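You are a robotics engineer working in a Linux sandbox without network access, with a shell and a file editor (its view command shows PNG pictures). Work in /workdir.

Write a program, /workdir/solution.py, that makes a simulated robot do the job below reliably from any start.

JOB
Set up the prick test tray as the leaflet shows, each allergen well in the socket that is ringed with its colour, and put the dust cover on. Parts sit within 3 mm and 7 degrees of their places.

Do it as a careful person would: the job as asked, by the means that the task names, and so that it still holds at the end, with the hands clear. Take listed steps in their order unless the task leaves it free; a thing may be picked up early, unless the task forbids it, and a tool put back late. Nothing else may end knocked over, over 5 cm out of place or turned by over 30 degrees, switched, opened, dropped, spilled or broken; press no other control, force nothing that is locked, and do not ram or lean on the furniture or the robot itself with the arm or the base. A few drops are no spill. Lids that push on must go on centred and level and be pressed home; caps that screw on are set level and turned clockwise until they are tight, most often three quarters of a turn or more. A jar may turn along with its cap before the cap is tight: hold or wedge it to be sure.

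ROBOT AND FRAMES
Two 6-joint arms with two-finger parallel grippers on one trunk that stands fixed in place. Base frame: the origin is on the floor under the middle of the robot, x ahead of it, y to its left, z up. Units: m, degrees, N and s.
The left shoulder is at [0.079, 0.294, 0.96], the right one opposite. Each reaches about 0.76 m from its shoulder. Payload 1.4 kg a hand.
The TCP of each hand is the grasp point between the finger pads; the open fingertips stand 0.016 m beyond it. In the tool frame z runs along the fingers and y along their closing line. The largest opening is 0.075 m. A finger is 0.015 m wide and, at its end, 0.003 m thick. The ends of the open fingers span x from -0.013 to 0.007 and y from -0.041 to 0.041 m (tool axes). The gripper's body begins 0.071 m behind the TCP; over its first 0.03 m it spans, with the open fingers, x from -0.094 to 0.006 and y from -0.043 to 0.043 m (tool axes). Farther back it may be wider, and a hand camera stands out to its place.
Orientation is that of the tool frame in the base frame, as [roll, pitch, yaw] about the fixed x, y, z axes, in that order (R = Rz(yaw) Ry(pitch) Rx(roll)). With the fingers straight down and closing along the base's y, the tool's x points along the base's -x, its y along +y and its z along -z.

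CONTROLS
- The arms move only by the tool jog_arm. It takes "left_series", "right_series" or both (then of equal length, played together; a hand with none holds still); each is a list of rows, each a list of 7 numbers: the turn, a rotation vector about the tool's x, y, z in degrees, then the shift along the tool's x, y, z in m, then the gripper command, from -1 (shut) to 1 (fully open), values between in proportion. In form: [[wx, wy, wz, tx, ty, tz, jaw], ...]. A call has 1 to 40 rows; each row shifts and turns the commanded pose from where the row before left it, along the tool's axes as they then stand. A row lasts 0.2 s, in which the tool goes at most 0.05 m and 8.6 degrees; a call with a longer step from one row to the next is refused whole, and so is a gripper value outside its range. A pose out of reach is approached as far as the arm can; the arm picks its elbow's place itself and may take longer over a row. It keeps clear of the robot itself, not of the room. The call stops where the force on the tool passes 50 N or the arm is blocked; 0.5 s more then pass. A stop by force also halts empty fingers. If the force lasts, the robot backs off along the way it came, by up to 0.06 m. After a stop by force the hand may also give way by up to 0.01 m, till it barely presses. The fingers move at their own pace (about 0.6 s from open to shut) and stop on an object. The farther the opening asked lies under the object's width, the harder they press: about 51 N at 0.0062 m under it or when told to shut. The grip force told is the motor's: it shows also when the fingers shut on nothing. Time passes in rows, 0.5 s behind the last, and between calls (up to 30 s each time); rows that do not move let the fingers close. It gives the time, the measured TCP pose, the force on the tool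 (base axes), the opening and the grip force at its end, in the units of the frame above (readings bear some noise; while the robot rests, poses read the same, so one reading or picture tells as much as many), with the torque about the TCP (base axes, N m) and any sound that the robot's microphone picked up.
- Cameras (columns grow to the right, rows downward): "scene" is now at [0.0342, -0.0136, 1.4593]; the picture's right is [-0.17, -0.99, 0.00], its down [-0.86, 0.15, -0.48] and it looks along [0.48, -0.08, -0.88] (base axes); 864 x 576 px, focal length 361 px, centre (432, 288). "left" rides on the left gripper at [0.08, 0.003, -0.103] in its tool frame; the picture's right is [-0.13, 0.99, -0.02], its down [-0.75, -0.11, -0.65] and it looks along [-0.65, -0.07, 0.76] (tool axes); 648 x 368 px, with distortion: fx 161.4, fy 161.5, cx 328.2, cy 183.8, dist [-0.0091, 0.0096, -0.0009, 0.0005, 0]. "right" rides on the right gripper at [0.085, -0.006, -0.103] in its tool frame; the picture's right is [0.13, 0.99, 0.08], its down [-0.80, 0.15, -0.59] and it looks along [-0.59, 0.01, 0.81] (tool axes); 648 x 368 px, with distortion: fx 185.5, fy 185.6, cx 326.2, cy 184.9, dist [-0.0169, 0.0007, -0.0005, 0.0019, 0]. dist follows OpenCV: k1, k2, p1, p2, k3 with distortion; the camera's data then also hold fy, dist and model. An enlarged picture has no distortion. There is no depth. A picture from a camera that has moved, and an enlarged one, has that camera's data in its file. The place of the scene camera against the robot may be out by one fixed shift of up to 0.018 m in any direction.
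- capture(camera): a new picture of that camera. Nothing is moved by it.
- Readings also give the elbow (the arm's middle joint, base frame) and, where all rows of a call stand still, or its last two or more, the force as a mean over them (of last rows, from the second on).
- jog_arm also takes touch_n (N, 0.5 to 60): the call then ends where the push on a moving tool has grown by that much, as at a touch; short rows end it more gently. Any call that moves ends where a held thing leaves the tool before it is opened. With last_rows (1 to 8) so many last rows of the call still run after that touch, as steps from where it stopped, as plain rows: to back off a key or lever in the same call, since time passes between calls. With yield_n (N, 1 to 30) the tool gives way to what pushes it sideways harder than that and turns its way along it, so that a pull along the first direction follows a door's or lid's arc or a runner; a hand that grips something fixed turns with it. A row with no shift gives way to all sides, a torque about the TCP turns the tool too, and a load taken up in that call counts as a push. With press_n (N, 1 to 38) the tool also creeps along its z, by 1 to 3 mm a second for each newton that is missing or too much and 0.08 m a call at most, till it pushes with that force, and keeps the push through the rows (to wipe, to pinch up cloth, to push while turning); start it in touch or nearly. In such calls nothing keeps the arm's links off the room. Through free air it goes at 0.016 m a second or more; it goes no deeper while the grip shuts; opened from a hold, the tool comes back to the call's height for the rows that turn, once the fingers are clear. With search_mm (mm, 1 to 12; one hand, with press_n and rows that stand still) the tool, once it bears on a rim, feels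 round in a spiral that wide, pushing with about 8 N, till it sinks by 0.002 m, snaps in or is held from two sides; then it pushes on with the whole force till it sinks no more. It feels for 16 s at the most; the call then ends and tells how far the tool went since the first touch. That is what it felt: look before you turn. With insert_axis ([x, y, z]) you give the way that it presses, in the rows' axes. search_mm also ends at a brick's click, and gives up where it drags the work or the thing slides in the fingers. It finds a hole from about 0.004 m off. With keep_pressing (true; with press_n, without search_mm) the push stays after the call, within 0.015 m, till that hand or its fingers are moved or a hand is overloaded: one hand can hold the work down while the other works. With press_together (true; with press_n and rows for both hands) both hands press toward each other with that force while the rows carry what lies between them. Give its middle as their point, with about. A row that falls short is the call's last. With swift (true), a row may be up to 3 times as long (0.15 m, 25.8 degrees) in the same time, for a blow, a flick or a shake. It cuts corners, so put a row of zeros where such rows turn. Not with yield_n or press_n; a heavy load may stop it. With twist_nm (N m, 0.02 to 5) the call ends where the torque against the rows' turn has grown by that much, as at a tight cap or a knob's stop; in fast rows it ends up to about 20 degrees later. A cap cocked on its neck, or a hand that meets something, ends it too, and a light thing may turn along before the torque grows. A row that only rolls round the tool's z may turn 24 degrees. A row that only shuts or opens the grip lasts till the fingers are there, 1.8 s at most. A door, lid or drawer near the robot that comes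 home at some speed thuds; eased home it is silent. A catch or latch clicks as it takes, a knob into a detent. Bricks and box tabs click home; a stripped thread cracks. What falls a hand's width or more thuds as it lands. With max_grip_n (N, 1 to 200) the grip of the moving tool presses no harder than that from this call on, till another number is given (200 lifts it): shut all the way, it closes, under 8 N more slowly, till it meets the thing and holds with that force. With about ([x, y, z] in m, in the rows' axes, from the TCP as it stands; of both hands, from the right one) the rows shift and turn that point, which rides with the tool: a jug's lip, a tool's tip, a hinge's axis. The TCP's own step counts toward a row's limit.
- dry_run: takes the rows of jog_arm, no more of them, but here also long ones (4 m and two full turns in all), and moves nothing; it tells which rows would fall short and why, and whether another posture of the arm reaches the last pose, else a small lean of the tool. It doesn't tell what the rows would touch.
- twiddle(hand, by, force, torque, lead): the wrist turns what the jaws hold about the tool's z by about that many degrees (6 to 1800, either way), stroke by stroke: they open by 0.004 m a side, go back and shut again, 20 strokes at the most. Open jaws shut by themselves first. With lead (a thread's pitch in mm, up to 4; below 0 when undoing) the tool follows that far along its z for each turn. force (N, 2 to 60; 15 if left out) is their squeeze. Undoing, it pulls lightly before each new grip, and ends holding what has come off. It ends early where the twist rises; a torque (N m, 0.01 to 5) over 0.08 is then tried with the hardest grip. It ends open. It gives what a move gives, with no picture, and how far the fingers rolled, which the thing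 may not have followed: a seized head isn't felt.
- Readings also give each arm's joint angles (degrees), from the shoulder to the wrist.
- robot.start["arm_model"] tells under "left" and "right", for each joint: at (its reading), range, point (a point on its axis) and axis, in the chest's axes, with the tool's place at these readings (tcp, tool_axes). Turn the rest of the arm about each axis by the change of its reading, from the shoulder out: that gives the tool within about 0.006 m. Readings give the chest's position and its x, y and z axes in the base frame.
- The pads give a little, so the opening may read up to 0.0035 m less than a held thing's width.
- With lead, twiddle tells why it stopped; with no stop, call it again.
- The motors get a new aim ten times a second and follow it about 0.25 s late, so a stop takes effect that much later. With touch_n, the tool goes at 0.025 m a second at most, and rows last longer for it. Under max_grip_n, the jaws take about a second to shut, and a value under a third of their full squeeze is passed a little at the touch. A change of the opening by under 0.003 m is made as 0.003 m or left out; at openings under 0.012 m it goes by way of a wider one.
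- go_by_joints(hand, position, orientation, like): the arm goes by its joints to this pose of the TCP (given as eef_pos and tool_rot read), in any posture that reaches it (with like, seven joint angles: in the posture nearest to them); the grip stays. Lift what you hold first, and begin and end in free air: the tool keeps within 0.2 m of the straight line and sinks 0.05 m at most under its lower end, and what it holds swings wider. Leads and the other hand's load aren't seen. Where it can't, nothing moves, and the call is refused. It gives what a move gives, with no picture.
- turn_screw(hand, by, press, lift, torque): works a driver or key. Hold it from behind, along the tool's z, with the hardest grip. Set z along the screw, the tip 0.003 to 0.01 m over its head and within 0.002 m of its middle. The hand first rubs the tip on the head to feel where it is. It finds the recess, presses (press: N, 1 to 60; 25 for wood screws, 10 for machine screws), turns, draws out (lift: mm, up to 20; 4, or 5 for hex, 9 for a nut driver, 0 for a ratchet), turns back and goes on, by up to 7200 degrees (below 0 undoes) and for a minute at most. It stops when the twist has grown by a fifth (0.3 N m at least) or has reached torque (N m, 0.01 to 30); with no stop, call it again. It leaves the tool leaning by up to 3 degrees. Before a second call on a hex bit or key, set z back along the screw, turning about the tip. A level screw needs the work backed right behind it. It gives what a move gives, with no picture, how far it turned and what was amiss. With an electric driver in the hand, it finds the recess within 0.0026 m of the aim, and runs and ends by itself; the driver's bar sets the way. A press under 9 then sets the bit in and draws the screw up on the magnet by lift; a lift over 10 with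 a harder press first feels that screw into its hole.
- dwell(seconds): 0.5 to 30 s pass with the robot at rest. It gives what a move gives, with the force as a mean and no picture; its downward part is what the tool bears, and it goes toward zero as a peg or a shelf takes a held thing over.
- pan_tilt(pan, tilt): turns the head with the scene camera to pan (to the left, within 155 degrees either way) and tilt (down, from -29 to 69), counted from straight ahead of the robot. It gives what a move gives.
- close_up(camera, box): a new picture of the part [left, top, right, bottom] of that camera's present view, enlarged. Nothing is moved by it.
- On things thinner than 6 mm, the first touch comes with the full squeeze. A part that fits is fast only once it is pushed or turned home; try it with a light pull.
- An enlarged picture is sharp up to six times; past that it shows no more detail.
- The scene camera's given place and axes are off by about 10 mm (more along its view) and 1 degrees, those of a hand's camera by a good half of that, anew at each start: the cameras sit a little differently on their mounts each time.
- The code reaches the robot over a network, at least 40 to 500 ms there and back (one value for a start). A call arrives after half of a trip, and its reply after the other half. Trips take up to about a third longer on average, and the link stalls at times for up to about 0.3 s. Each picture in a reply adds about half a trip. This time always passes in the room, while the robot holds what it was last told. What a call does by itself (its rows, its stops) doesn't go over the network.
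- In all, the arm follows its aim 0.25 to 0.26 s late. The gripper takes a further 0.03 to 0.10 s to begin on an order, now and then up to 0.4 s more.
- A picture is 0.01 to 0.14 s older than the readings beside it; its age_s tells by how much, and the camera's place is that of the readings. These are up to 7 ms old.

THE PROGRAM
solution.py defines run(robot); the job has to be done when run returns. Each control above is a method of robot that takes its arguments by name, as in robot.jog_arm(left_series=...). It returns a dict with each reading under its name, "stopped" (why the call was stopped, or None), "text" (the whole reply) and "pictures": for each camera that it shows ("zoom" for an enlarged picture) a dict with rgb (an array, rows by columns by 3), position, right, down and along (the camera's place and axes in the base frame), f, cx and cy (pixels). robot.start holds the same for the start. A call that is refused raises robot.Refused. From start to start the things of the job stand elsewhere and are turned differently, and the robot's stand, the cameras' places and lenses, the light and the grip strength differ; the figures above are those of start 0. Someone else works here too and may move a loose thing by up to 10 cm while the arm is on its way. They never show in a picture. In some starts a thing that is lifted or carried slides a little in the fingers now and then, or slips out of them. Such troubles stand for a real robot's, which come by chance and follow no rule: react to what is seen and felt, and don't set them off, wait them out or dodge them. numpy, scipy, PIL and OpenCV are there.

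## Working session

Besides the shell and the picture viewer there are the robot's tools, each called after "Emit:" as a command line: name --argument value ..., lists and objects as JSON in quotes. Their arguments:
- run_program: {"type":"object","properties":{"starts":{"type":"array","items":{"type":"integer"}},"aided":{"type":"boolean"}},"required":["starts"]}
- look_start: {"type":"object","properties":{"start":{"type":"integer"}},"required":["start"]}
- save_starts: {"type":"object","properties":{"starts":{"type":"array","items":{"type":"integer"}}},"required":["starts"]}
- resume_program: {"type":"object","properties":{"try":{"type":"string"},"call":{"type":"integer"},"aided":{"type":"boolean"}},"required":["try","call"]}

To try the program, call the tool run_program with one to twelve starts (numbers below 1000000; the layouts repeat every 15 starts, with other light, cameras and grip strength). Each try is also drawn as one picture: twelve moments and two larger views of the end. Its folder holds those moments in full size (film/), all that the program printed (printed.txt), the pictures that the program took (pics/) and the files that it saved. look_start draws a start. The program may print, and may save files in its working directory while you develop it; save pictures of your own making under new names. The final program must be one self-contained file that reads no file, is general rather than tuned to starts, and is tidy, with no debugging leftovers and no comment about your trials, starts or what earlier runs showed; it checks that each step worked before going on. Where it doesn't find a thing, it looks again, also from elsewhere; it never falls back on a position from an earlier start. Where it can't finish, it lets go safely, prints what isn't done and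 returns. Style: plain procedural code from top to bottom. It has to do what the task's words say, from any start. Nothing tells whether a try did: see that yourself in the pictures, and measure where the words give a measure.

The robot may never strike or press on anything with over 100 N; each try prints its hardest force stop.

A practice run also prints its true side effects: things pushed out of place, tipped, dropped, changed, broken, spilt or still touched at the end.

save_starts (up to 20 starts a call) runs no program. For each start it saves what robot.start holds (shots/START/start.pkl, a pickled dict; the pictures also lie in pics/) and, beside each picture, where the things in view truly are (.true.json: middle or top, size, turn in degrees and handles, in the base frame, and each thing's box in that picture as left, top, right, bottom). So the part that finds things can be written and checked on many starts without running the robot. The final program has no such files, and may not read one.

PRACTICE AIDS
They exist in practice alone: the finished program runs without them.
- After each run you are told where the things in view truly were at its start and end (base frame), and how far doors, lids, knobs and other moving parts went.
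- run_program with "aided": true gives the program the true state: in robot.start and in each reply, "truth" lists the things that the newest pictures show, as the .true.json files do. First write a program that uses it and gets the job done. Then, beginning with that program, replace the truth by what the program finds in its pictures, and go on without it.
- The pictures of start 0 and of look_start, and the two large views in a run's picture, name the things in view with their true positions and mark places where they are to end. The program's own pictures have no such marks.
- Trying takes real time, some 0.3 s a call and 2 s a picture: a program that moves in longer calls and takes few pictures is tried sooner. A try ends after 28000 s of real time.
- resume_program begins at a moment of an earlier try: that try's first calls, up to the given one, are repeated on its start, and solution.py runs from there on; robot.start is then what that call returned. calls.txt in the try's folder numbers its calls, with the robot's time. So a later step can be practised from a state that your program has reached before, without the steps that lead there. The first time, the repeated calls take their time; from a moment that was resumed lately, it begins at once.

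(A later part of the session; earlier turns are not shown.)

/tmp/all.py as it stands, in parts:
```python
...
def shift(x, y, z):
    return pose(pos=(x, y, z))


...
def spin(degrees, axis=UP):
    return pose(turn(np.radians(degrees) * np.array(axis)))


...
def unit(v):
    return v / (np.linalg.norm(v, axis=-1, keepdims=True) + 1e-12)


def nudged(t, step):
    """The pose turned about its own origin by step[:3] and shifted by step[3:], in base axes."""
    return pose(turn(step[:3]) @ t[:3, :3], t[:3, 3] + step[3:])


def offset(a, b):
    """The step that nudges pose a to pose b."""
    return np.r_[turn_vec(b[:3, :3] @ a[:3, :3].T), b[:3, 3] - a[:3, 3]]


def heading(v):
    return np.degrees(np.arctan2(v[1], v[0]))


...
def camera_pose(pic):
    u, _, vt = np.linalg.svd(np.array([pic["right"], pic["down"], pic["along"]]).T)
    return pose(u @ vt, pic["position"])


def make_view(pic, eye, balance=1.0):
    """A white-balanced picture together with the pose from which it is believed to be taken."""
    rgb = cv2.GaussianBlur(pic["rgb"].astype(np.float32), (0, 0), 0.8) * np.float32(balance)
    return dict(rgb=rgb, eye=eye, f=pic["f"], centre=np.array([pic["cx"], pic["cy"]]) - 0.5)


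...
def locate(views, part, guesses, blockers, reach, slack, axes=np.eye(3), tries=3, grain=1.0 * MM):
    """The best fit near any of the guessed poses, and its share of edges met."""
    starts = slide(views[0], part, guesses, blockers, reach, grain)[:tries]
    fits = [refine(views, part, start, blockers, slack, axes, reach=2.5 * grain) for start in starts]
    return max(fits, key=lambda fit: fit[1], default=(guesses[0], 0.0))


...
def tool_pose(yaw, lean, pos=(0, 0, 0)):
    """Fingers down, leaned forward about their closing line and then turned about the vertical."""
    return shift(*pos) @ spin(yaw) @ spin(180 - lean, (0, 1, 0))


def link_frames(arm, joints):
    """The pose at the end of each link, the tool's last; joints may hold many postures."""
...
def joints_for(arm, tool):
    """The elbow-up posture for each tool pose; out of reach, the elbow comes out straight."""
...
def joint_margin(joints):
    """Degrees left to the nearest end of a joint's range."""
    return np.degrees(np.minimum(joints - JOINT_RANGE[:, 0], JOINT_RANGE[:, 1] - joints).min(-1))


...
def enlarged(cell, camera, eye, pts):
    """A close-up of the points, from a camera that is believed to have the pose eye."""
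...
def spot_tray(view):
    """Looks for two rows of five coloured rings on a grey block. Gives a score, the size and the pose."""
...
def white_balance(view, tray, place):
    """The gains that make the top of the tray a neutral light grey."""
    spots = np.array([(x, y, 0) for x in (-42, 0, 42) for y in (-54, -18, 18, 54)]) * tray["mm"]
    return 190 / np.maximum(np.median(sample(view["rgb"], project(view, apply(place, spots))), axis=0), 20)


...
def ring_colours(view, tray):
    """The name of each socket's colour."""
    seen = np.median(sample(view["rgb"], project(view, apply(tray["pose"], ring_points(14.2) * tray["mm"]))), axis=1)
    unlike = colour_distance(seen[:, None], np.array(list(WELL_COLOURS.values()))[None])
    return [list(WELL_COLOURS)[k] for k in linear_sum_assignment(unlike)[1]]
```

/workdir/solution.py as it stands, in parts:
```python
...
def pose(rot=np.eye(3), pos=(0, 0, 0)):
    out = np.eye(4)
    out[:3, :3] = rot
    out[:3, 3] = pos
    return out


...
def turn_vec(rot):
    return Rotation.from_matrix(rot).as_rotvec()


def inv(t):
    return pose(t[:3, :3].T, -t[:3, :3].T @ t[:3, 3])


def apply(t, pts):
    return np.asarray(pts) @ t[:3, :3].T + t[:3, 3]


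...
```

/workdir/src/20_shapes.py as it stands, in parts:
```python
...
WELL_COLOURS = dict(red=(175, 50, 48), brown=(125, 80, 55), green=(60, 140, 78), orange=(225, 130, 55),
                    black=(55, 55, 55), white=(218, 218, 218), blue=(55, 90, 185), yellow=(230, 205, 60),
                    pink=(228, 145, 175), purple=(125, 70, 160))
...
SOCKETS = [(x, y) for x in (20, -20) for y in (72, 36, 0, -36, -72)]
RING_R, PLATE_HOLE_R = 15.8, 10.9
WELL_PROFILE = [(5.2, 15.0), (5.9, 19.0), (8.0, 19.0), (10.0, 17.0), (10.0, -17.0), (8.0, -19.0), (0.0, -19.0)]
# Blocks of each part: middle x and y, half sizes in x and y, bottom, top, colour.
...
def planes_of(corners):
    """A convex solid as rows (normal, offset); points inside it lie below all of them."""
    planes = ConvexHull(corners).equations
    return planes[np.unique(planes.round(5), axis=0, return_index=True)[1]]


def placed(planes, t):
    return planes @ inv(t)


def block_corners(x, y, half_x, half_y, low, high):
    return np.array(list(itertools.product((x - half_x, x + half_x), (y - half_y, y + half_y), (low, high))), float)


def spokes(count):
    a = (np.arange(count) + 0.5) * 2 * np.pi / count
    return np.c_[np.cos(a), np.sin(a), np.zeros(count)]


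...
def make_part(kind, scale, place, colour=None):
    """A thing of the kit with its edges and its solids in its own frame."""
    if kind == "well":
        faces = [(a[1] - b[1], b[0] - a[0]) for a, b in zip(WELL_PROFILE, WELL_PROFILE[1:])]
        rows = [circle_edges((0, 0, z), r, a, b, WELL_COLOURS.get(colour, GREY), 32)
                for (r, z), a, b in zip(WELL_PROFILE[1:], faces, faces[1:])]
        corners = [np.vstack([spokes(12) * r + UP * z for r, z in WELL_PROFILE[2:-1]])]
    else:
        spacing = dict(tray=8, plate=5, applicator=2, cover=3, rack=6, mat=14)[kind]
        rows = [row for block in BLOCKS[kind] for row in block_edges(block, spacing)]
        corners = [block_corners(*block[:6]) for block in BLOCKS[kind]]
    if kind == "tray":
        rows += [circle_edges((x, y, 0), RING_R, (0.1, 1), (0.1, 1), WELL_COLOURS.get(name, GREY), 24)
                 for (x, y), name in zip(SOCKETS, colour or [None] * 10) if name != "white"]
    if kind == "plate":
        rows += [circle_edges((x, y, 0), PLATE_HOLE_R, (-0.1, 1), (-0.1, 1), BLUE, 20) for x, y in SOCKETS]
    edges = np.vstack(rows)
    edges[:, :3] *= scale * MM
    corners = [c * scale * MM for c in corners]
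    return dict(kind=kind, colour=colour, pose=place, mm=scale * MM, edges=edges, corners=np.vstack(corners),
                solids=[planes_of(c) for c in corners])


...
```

View /tmp/a.png

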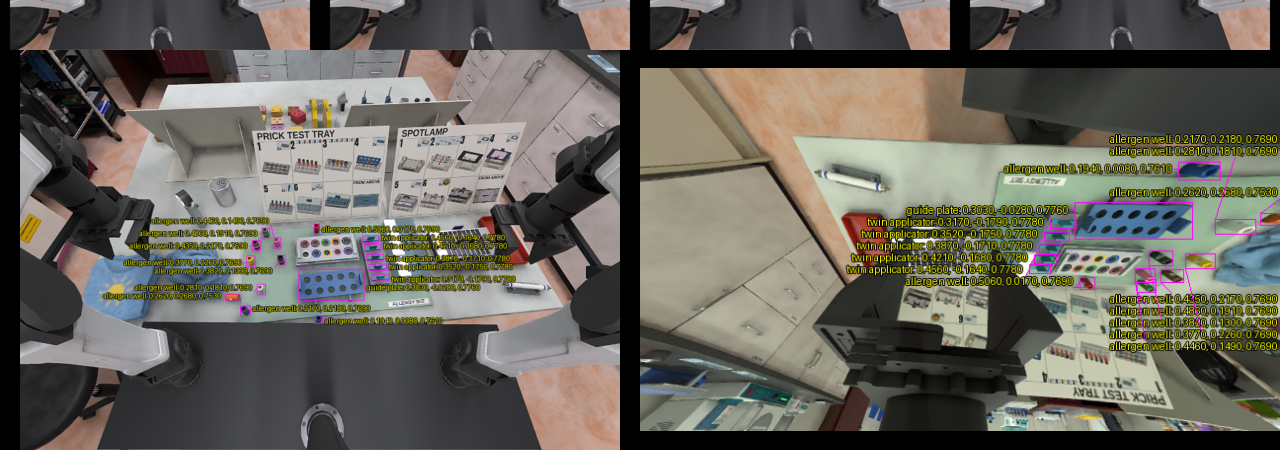

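```bash
cd /workdir && cat > src/42_room.py <<'EOF'


# ---------------------------------------------------------------- room for the hand

# Cross sections in the tool frame: z, x from and to, y from and to. A finger's y counts from its pad.
FINGER = np.array([(16, -3.5, 7, 0, 3), (-12, -28, 7, 0, 8), (-39, -55, 7, 0, 19), (-50, -94, 7, 0, 23),
                   (-62, -94, 7, 0, 25)])
PALM = np.array([(-62, -96, 7, -45, 45), (-88, -96, 7, -45, 45), (-100, -75, -13, -31, 31),
                 (-200, -75, -13, -31, 31)])
STAND = (-0.1, 0, 0.255, 0.5, 0, 0.92)
MAP_CORNER, MAP_CELL, MAP_SHAPE = np.array([-0.05, -0.75]), 1.5 * MM, (660, 1000)
MARGINS = np.array([0, 1.5, 3, 4.5, 7.5, 12, 18, 27]) * MM


def hand_pieces(arm, gap):
    """The hand as convex pieces, each given by its two end sections, in millimetres; the camera comes last."""
    finger = FINGER + np.array([0, 0, 0, 1, 1]) * gap / MM / 2
    x, y, z = apply(arm["eye"], (0, 0, -12 * MM)) / MM
    camera = np.array([(z + dz, x - 13, x + 13, y - 12, y + 12) for dz in (13, -13)])
    return [ends for body in (finger, finger * (1, 1, 1, -1, -1), PALM, camera) for ends in zip(body, body[1:])]


def hand_solids(arm, gap, tool):
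    """The pieces of the hand that can hide things from its camera."""
    corners = [[(x, y, s[0]) for s in ends for x in s[1:3] for y in s[3:]] for ends in hand_pieces(arm, gap)[:-1]]
    return [placed(planes_of(np.array(c) * MM), tool) for c in corners]


def hand_points(arm, gap):
    pts = []
    for a, b in hand_pieces(arm, gap):
        spacing = np.interp(a[0], (-100, -62, -12, 16), (22, 14, 11, 5))
        for z, x0, x1, y0, y1 in np.linspace(a, b, int((a[0] - b[0]) / spacing) + 2):
            xs, ys = (np.linspace(p, q, int(abs(q - p) / spacing) + 2) for p, q in ((x0, x1), (y0, y1)))
            pts += [(x, y, z) for x in xs for y in (y0, y1)] + [(x, y, z) for x in (x0, x1) for y in ys]
    return np.unique(np.round(pts, 2), axis=0) * MM


def surface_points(part):
    return np.vstack([part["edges"][::3, :3], *part["corners"]])


def map_cells(pts):
    return np.clip(((pts[..., :2] - MAP_CORNER) / MAP_CELL + 0.5).astype(np.int32), 0, np.array(MAP_SHAPE) - 1)


def height_map(cell, parts, blanket=0.0):
    """For each margin, how high a point must be to keep it from bench, leaflet, stand and the given parts.

    blanket: the height to be kept free over the whole bench, for things not yet known."""
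    mat = cell["mat"]
    grid = np.dstack(np.indices(MAP_SHAPE)) * MAP_CELL + MAP_CORNER - mat["pose"][:2, 3]
    back, left = np.moveaxis(grid @ mat["pose"][:2, :2] / mat["mm"], -1, 0)
    leaflet = np.clip(2.7 * (back - np.where(left < 255, 178, 260)) * mat["mm"], 0, 0.35)
    height = (mat["pose"][2, 3] - MAT_THICKNESS + np.maximum(leaflet, blanket)).astype(np.float32)
    blocks = [apply(part["pose"], corners) for part in [mat, *parts] for corners in part["corners"]]
    for corners in blocks + [block_corners(*STAND)]:
        hull = cv2.convexHull(np.ascontiguousarray(map_cells(corners)[:, ::-1], np.int32))
        height = np.maximum(height, cv2.fillConvexPoly(np.zeros_like(height), hull, corners[:, 2].max()))
    layers = [height]
    for growth in np.diff(MARGINS):
        width = 2 * round(growth / MAP_CELL) + 1
        layers.append(cv2.dilate(layers[-1], cv2.getStructuringElement(cv2.MORPH_ELLIPSE, (width, width))) + growth)
    return np.dstack(layers).astype(np.float32)


def swept(poses, pts):
    """The points as they lie at each of the poses."""
    return pts @ np.swapaxes(poses[..., :3, :3], -1, -2) + poses[..., None, :3, 3]


def lacking_height(heights, pts):
    """For each set of points and each margin, how far the set would have to rise to keep that margin."""
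    cells = map_cells(pts)
    return (heights[cells[..., 0], cells[..., 1]] - pts[..., 2:].astype(np.float32)).max(-2)


def clearance(heights, pts):
    """The largest margin that each set of points keeps; negative where it touches something."""
    return np.r_[-MM, MARGINS][(lacking_height(heights, pts) < 0).sum(-1)]
EOF
cat > src/44_motion.py <<'EOF'


# ---------------------------------------------------------------- moving an arm

FULL_GAP = 0.075
# Expected size of each error of an arm: joint zeros, sag per N m, play, the camera's turn and shift.
ERROR_SIZES = np.r_[np.radians([0.7, 1, 1, 4, 3, 3]), np.radians([0, 0.1, 0.15, 0.7, 0.7, 0.7]),
                    np.radians([0.2] * 6), np.radians([0.6] * 3), [3 * MM] * 3]
PLAY_TRAVEL = np.radians(0.2)


def make_arm(start, side):
    arm = dict(side=side, base=SHOULDER * (1, SIDES[side], 1) + start["chest position"], jaw=1.0, held=None,
               errors=np.zeros(len(ERROR_SIZES)), trail=np.zeros(6), lag=np.zeros(6), parked=False, balance=1.0)
    take_readings(arm, start)
    mount = inv(arm["read"]) @ camera_pose(start["pictures"][side])
    return dict(arm, aim=arm["read"], mount=mount, eye=mount)


def take_readings(arm, reply):
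    side = arm["side"]
    rot = Rotation.from_euler("xyz", reply[side + "_tool_rot"], degrees=True).as_matrix()
    arm["read"], arm["gap"] = pose(rot, reply[side + "_eef_pos"]), reply[side + "_finger_gap"]
    arm["joints"] = joints_for(arm, arm["read"])
    arm["trail"] = np.clip(arm["trail"], arm["joints"] - PLAY_TRAVEL, arm["joints"] + PLAY_TRAVEL)
    arm["play"] = (arm["trail"] - arm["joints"]) / PLAY_TRAVEL


def gravity_loads(arm, joints):
    """Roughly the torque with which the arm's own weight turns each joint."""
    frames = link_frames(arm, joints)
    ends = [t[..., :3, 3] for t in frames]
    weights = [(12, (ends[0] + ends[1]) / 2), (8, (ends[1] + ends[2]) / 2), (4.5, ends[3]), (3.5, ends[4]),
               (6, ends[5] + frames[5][..., :3, :3] @ (-0.035, 0, -0.1))]
    loads = np.zeros_like(joints)
    for k in range(1, 6):
        torque = sum(np.cross(middle - ends[k - 1], -weight * UP) for weight, middle in weights[k - 1:])
        loads[..., k] = (torque * frames[k][..., :3, CHAIN[k][0]]).sum(-1)
    return loads


def camera_at(arm, joints, loads, play, errors):
    """Where the hand's camera truly is when the motors read these joint angles."""
    bent = joints + errors[:6] + errors[6:12] * loads + errors[12:18] * play
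    return link_frames(arm, bent)[-1] @ nudged(arm["mount"], errors[18:])


def true_tool(arm, joints=None):
    """Where the fingers truly are at these readings, or now."""
    joints = arm["joints"] if joints is None else joints
    return camera_at(arm, joints, gravity_loads(arm, joints), arm["play"], arm["errors"]) @ inv(arm["eye"])


def reading_for(arm, tool, rounds=3):
    """The pose that the motors read when the fingers truly have this one."""
    read = tool
    for _ in range(rounds):
        joints = joints_for(arm, read)
        read = tool @ np.linalg.inv(true_tool(arm, joints)) @ link_frames(arm, joints)[-1]
    return read


def drive(cell, arm, aims, step=0.035, **options):
    """Leads the commanded pose through the aims. Gives the reason for a stop, or None."""
    rows, poses = [], []
    for aim in aims:
        last = poses[-1] if poses else arm["aim"]
        way = offset(last, aim)
        count = int(max(np.linalg.norm(way[3:]) / step, np.degrees(np.linalg.norm(way[:3])) / 7.5)) + 1
        line = [nudged(last, way * k / count) for k in range(count + 1)]
        moves = [inv(a) @ b for a, b in zip(line, line[1:])]
        rows += [[float(v) for v in (*np.degrees(turn_vec(m)), *m[:3, 3], arm["jaw"])] for m in moves]
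        poses += line[1:]
    arm["parked"] = False
    for first in range(0, len(rows), 40):
        reply = cell["robot"].jog_arm(**{arm["side"] + "_series": rows[first:first + 40]}, **options)
        take_readings(arm, reply)
        arm["aim"] = arm["read"] if reply["stopped"] else poses[first:first + 40][-1]
        if reply["stopped"]:
            return reply["stopped"]
    return None


def set_gap(cell, arm, gap, **options):
    arm["jaw"] = float(np.clip(2 * gap / FULL_GAP - 1, -1, 1))
    return drive(cell, arm, [arm["aim"]] * 2, **options)


def carried_points(arm):
    pts = hand_points(arm, arm["gap"])
    return np.vstack([pts, apply(arm["hold"], surface_points(arm["held"]))]) if arm["held"] else pts


def travel(cell, arm, goal, heights):
    """Takes the hand straight up, over everything on the way, and to rest above the goal."""
    end = joints_for(arm, reading_for(arm, goal))
    count = int(np.abs(np.degrees(end - arm["joints"]) / (1, 1.5, 2, 3, 3, 3)).max()) + 2
    joints = np.linspace(arm["joints"], end, count)
    tools, reads = true_tool(arm, joints), link_frames(arm, joints)[-1]
    lacking = lacking_height(heights, swept(tools, carried_points(arm)))
    level = reads[:, 2, 3] + np.clip(np.minimum(lacking[:, -2], lacking[:, -4] + 0.05), 0, 0.2)
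    reads[:, 2, 3] = np.minimum(np.maximum.accumulate(level), np.maximum.accumulate(level[::-1])[::-1])
    return drive(cell, arm, [reads[0], *reads[::3], reads[-1]])


def park(cell, arm):
    """Puts the hand out of the other arm's way and out of the scene camera's view."""
    place = tool_pose(0, 0, (0.27, 0.42 * SIDES[arm["side"]], 1.0))
    if not arm["parked"]:
        if "mat" in cell:
            travel(cell, arm, place, height_map(cell, [], 0.11))
        take_readings(arm, cell["robot"].go_by_joints(hand=arm["side"], position=place[:3, 3].tolist(),
                                                      orientation=[180, 0, 180]))
        arm.update(aim=place, parked=True)
EOF
cat > src/60_calibrate.py <<'EOF'


# ---------------------------------------------------------------- measuring the arms' errors

def hand_view(cell, arm, pts, border):
    """A close-up from the hand's camera of the points and a border round them."""
    eye = true_tool(arm) @ arm["eye"]
    around = np.vstack([pts + way * border for way in spokes(8) @ eye[:3, :3].T])
    return make_view(enlarged(cell, arm["side"], eye, around), eye, arm["balance"])


def corners_of(part, place=None):
    return apply(part["pose"] if place is None else place, np.vstack(part["corners"]))


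def viewpoints(cell, arm, heights, count):
    """Tool poses high over the mat, as unlike as can be, from which the hand's camera sees the whole tray."""
    tray, mat, rng = cell["tray"], cell["mat"], np.random.default_rng(0)
    draws = rng.uniform((-130, -20, -0.2, -0.28, 0.13), (130, 45, 0.14, 0.28, 0.2), (5000, 5))
    tools = np.array([mat["pose"] @ tool_pose(yaw, lean, pos) for yaw, lean, *pos in draws])
    tools = tools[joint_margin(joints_for(arm, tools)) > 14]
    seen = swept(np.linalg.inv(tools @ arm["eye"]), corners_of(tray))
    flat = seen[..., :2] / np.maximum(seen[..., 2:], 0.01)
    away = (tools @ arm["eye"])[:, :3, 3] - tray["pose"][:3, 3]
    good = (np.abs(flat) < (1.3, 0.8)).all((1, 2)) & (unit(away)[:, 2] > 0.6)
    good &= ((flat[..., 1] < -0.05) | (np.abs(flat[..., 0]) > 0.3 + flat[..., 1])).mean(1) > 0.85
    good[good] = clearance(heights, swept(tools[good], hand_points(arm, 0))) >= MARGINS[-1]
    tools, joints = tools[good], joints_for(arm, tools[good]) * (2, 1.5, 1, 1, 1.5, 0.7)
    chosen = [np.argmin(np.linalg.norm(flat[good].mean(1) - (0, -0.4), axis=1) + np.linalg.norm(away[good], axis=1))]
    while len(chosen) < count:
        chosen.append(np.argmax(np.linalg.norm(joints[:, None] - joints[chosen], axis=2).min(1)))
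    tour = [chosen.pop(0)]
    while chosen:
        tour.append(chosen.pop(np.argmin(np.linalg.norm(joints[chosen] - joints[tour[-1]], axis=1))))
    return tools[tour]


def sight_tray(cell, arm, rough):
    """The tray's pose as the hand's camera sees it, or None. With rough, it may be far from where it is expected."""
    tray = cell["tray"]
    view = hand_view(cell, arm, corners_of(tray), 0.05 if rough else 0.02)
    way = unit(tray["pose"][:3, 3] - view["eye"][:3, 3])
    steps = range(-3, 4) if rough else range(-1, 2)
    guesses = [shift(*way * depth * 0.011) @ tray["pose"] @ spin(yaw * 2.5) for depth in steps for yaw in steps]
    blockers = hand_solids(arm, arm["gap"], true_tool(arm))
    place, score = locate([view], tray, guesses, blockers, 0.07 if rough else 0.03, [8, 8, 8, 30, 30, 30],
                          tries=4, grain=2 * MM)
    place, score = refine([view], tray, place, blockers, [8, 8, 8, 30, 30, 30])
    if score < 0.5:
        return None
    if rough:
        arm["balance"] = arm["balance"] * white_balance(view, tray, place)
    seen = inv(view["eye"]) @ place
    return dict(joints=arm["joints"], loads=gravity_loads(arm, arm["joints"]), play=arm["play"],
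                seen=pose(seen[:3, :3], seen[:3, 3] / tray["mm"]))


def fit_errors(cell, sightings):
    """Finds the arms' errors, the tray's place and the kit's size that make all sightings agree."""
    tray = cell["tray"]
    data = [(cell["arms"][side], *(np.array([s[key] for s in seen]) for key in ("joints", "loads", "play", "seen")))
            for side, seen in sightings.items() if seen]

    def misfit(x):
        out = [x[5:], (x[:5] - cell["first_guess"]) / (0.015, 0.015, 0.015, 1.0, 0.025)]
        for (arm, joints, loads, play, seen), errors in zip(data, x[5:].reshape(len(data), -1) * ERROR_SIZES):
            seen = seen.copy()
            seen[:, :3, 3] *= x[4] * MM
            miss = inv(shift(*x[:3]) @ spin(x[3])) @ camera_at(arm, joints, loads, play, errors) @ seen
            out += [miss[:, :3, 3].ravel() / MM, np.degrees(turn_vec(miss)).ravel() / 0.25]
        return np.concatenate(out)

    x = np.concatenate([cell["first_guess"]] + [np.zeros(len(ERROR_SIZES))] * len(data))
    x = least_squares(misfit, x, x_scale="jac").x
    for (arm, *_), errors in zip(data, x[5:].reshape(len(data), -1) * ERROR_SIZES):
        arm["errors"] = errors
    set_tray(cell, x[4], shift(*x[:3]) @ spin(x[3]), tray["colour"])


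def set_tray(cell, scale, place, colours):
    cell["scale"], cell["tray"] = scale, make_part("tray", scale, place, colours)
    cell["mat"] = make_part("mat", scale, place @ shift(*np.array([-60, -15, -22.3]) * scale * MM))


def find_tray(cell):
    robot = cell["robot"]
    for pan, tilt in ((0, 60), (20, 55), (-20, 55)):
        robot.pan_tilt(pan=pan, tilt=tilt)
        pic = robot.capture(camera="scene")["pictures"]["scene"]
        eye = camera_pose(pic)
        _, scale, place = spot_tray(make_view(pic, eye))
        tray = make_part("tray", scale, place)
        pic = enlarged(cell, "scene", eye, corners_of(tray))
        place, score = locate([make_view(pic, eye)], tray, [place @ spin(a) for a in (0, -2, 2)], [], 0.04,
                              [1, 1, 3, 20, 20, 30], grain=1.5 * MM)
        if score > 0.5:
            tray["pose"], cell["balance"] = place, white_balance(make_view(pic, eye), tray, place)
            colours = ring_colours(make_view(pic, eye, cell["balance"]), tray)
            ratio = (eye[2, 3] - BENCH_GUESS) / (eye[2, 3] - place[2, 3])
            middle, yaw = eye[:3, 3] + (place[:3, 3] - eye[:3, 3]) * ratio, heading(place[:, 0])
            set_tray(cell, scale * ratio, shift(*middle) @ spin(yaw), colours)
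            cell.update(eye=eye, first_guess=np.r_[middle, yaw, scale * ratio])
            return
    raise RuntimeError("the tray was not found")
EOF
python3 - <<'EOF'
s=open('src/20_shapes.py').read()
s=s.replace("corners=np.vstack(corners),","corners=corners,").replace("RING_R, PLATE_HOLE_R = 15.8, 10.9","RING_R, PLATE_HOLE_R = 15.8, 10.9\nMAT_THICKNESS = 0.008")
open('src/20_shapes.py','w').write(s)
EOF
cat > dev/exp4.py <<'EOF'

import pickle
_refine=refine
def refine(*a,**k):
    r=_refine(*a,**k);refine.last=r;return r
def run(robot):
    cell=dict(robot=robot,lenses=robot.start['pictures'],arms={s:make_arm(robot.start,s) for s in SIDES})
    for arm in cell['arms'].values(): park(cell,arm)
    find_tray(cell)
    L=dict(first=dict(cell,robot=None),tiles=[],fingers={s:[] for s in SIDES})
    print(cell['tray']['colour']==list(WELL_COLOURS),cell['first_guess'])
    L['tray']=enlarged(cell,'scene',cell['eye'],corners_of(cell['tray']))
    L['leaflet']=enlarged(cell,'scene',cell['eye'],apply(cell['tray']['pose'],block_corners(.16,0.02,.06,.22,-.03,.3)))
    for x in(-.13,.13):
        for y in(-.28,0,.28): L['tiles'].append(enlarged(cell,'scene',cell['eye'],apply(cell['mat']['pose'],block_corners(x,y,.14,.16,0,0))))
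    sightings={s:[] for s in SIDES}
    for side,arm in cell['arms'].items():
        set_gap(cell,arm,0)
        heights=height_map(cell,[],.105)
        for i,tool in enumerate(viewpoints(cell,arm,heights,20)):
            st=travel(cell,arm,tool,heights)
            if st: print(st)
            s=sight_tray(cell,arm,len(sightings[side])<3)
            print(round(refine.last[1],2),end=' ')
            if s:
                s['score']=refine.last[1];sightings[side].append(s);fit_errors(cell,sightings)
            if i%6==0:
                for g in(.075,.02,0) if i==0 else(.075,):
                    set_gap(cell,arm,g)
                    L['fingers'][side].append((arm['gap'],enlarged(cell,side,arm['mount'],block_corners(.007,0,.012,.052,0,.016))))
                set_gap(cell,arm,0)
        park(cell,arm)
    print(cell['tray']['pose'][:3,3],cell['scale'])
    pickle.dump(dict(L,cell=dict(cell,robot=None),sightings=sightings),open('log.pkl','wb'))
EOF
cat src/*.py dev/exp4.py > solution.py
```

```text
(no output)
```

Emit:
run_program --starts '[0]'

```text
start 0: the program ran to its end; ended at 175 s after 131 calls; force stops 0; side effects: none; picture: runs/011_start0/film.png
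truly, at the start (base frame, m): allergen well middle [0.539, 0.105, 0.762], turned -69.0 degrees; allergen well middle [0.306, -0.134, 0.754], turned -170.0 degrees; allergen well middle [0.282, 0.036, 0.754], turned -37.0 degrees; allergen well middle [0.432, 0.141, 0.762], turned -104.0 degrees; allergen well middle [0.495, 0.148, 0.762], turned 77.0 degrees; allergen well middle [0.561, 0.271, 0.745], turned -172.0 degrees; allergen well middle [0.364, 0.172, 0.762], turned -63.0 degrees; allergen well middle [0.594, 0.163, 0.762], turned -143.0 degrees; allergen well middle [0.439, 0.195, 0.762], turned 36.0 degrees; allergen well middle [0.491, 0.208, 0.762], turned -84.0 degrees; guide plate middle [0.395, -0.052, 0.768], turned -93.0 degrees; twin applicator middle [0.422, -0.202, 0.771], turned -172.0 degrees; twin applicator middle [0.456, -0.197, 0.771], turned -172.0 degrees; twin applicator middle [0.489, -0.192, 0.771], turned -172.0 degrees; twin applicator middle [0.523, -0.188, 0.771], turned -172.0 degrees; twin applicator middle [0.557, -0.183, 0.771], turned -172.0 degrees
truly, at the end (base frame, m): allergen well middle [0.539, 0.105, 0.762], turned -69.0 degrees; allergen well middle [0.306, -0.134, 0.754], turned -170.0 degrees; allergen well middle [0.282, 0.036, 0.754], turned -37.0 degrees; allergen well middle [0.432, 0.141, 0.762], turned -104.0 degrees; allergen well middle [0.495, 0.148, 0.762], turned 77.0 degrees; allergen well middle [0.561, 0.271, 0.745], turned -172.0 degrees; allergen well middle [0.364, 0.172, 0.762], turned -63.0 degrees; allergen well middle [0.594, 0.163, 0.762], turned -143.0 degrees; allergen well middle [0.439, 0.195, 0.762], turned 36.0 degrees; allergen well middle [0.491, 0.208, 0.762], turned -84.0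 degrees; guide plate middle [0.395, -0.052, 0.768], turned -93.0 degrees; twin applicator middle [0.422, -0.202, 0.771], turned -172.0 degrees; twin applicator middle [0.456, -0.197, 0.771], turned -172.0 degrees; twin applicator middle [0.489, -0.192, 0.771], turned -172.0 degrees; twin applicator middle [0.523, -0.188, 0.771], turned -172.0 degrees; twin applicator middle [0.557, -0.183, 0.771], turned -172.0 degrees
True [ 0.5138023  -0.04596838  0.77        8.29379429  0.91983259]
0.94 0.94 0.93 0.91 0.94 0.93 0.92 0.95 0.92 0.91 0.91 0.94 0.92 0.95 0.95 0.94 0.9 0.91 0.92 0.91 0.9 0.87 0.9 0.91 0.94 0.91 0.92 0.92 0.9 0.86 0.84 0.92 0.86 0.9 0.92 0.9 0.92 0.89 0.88 0.88 [ 0.51343233 -0.02419154  0.77475903] 0.9529377762452759
```

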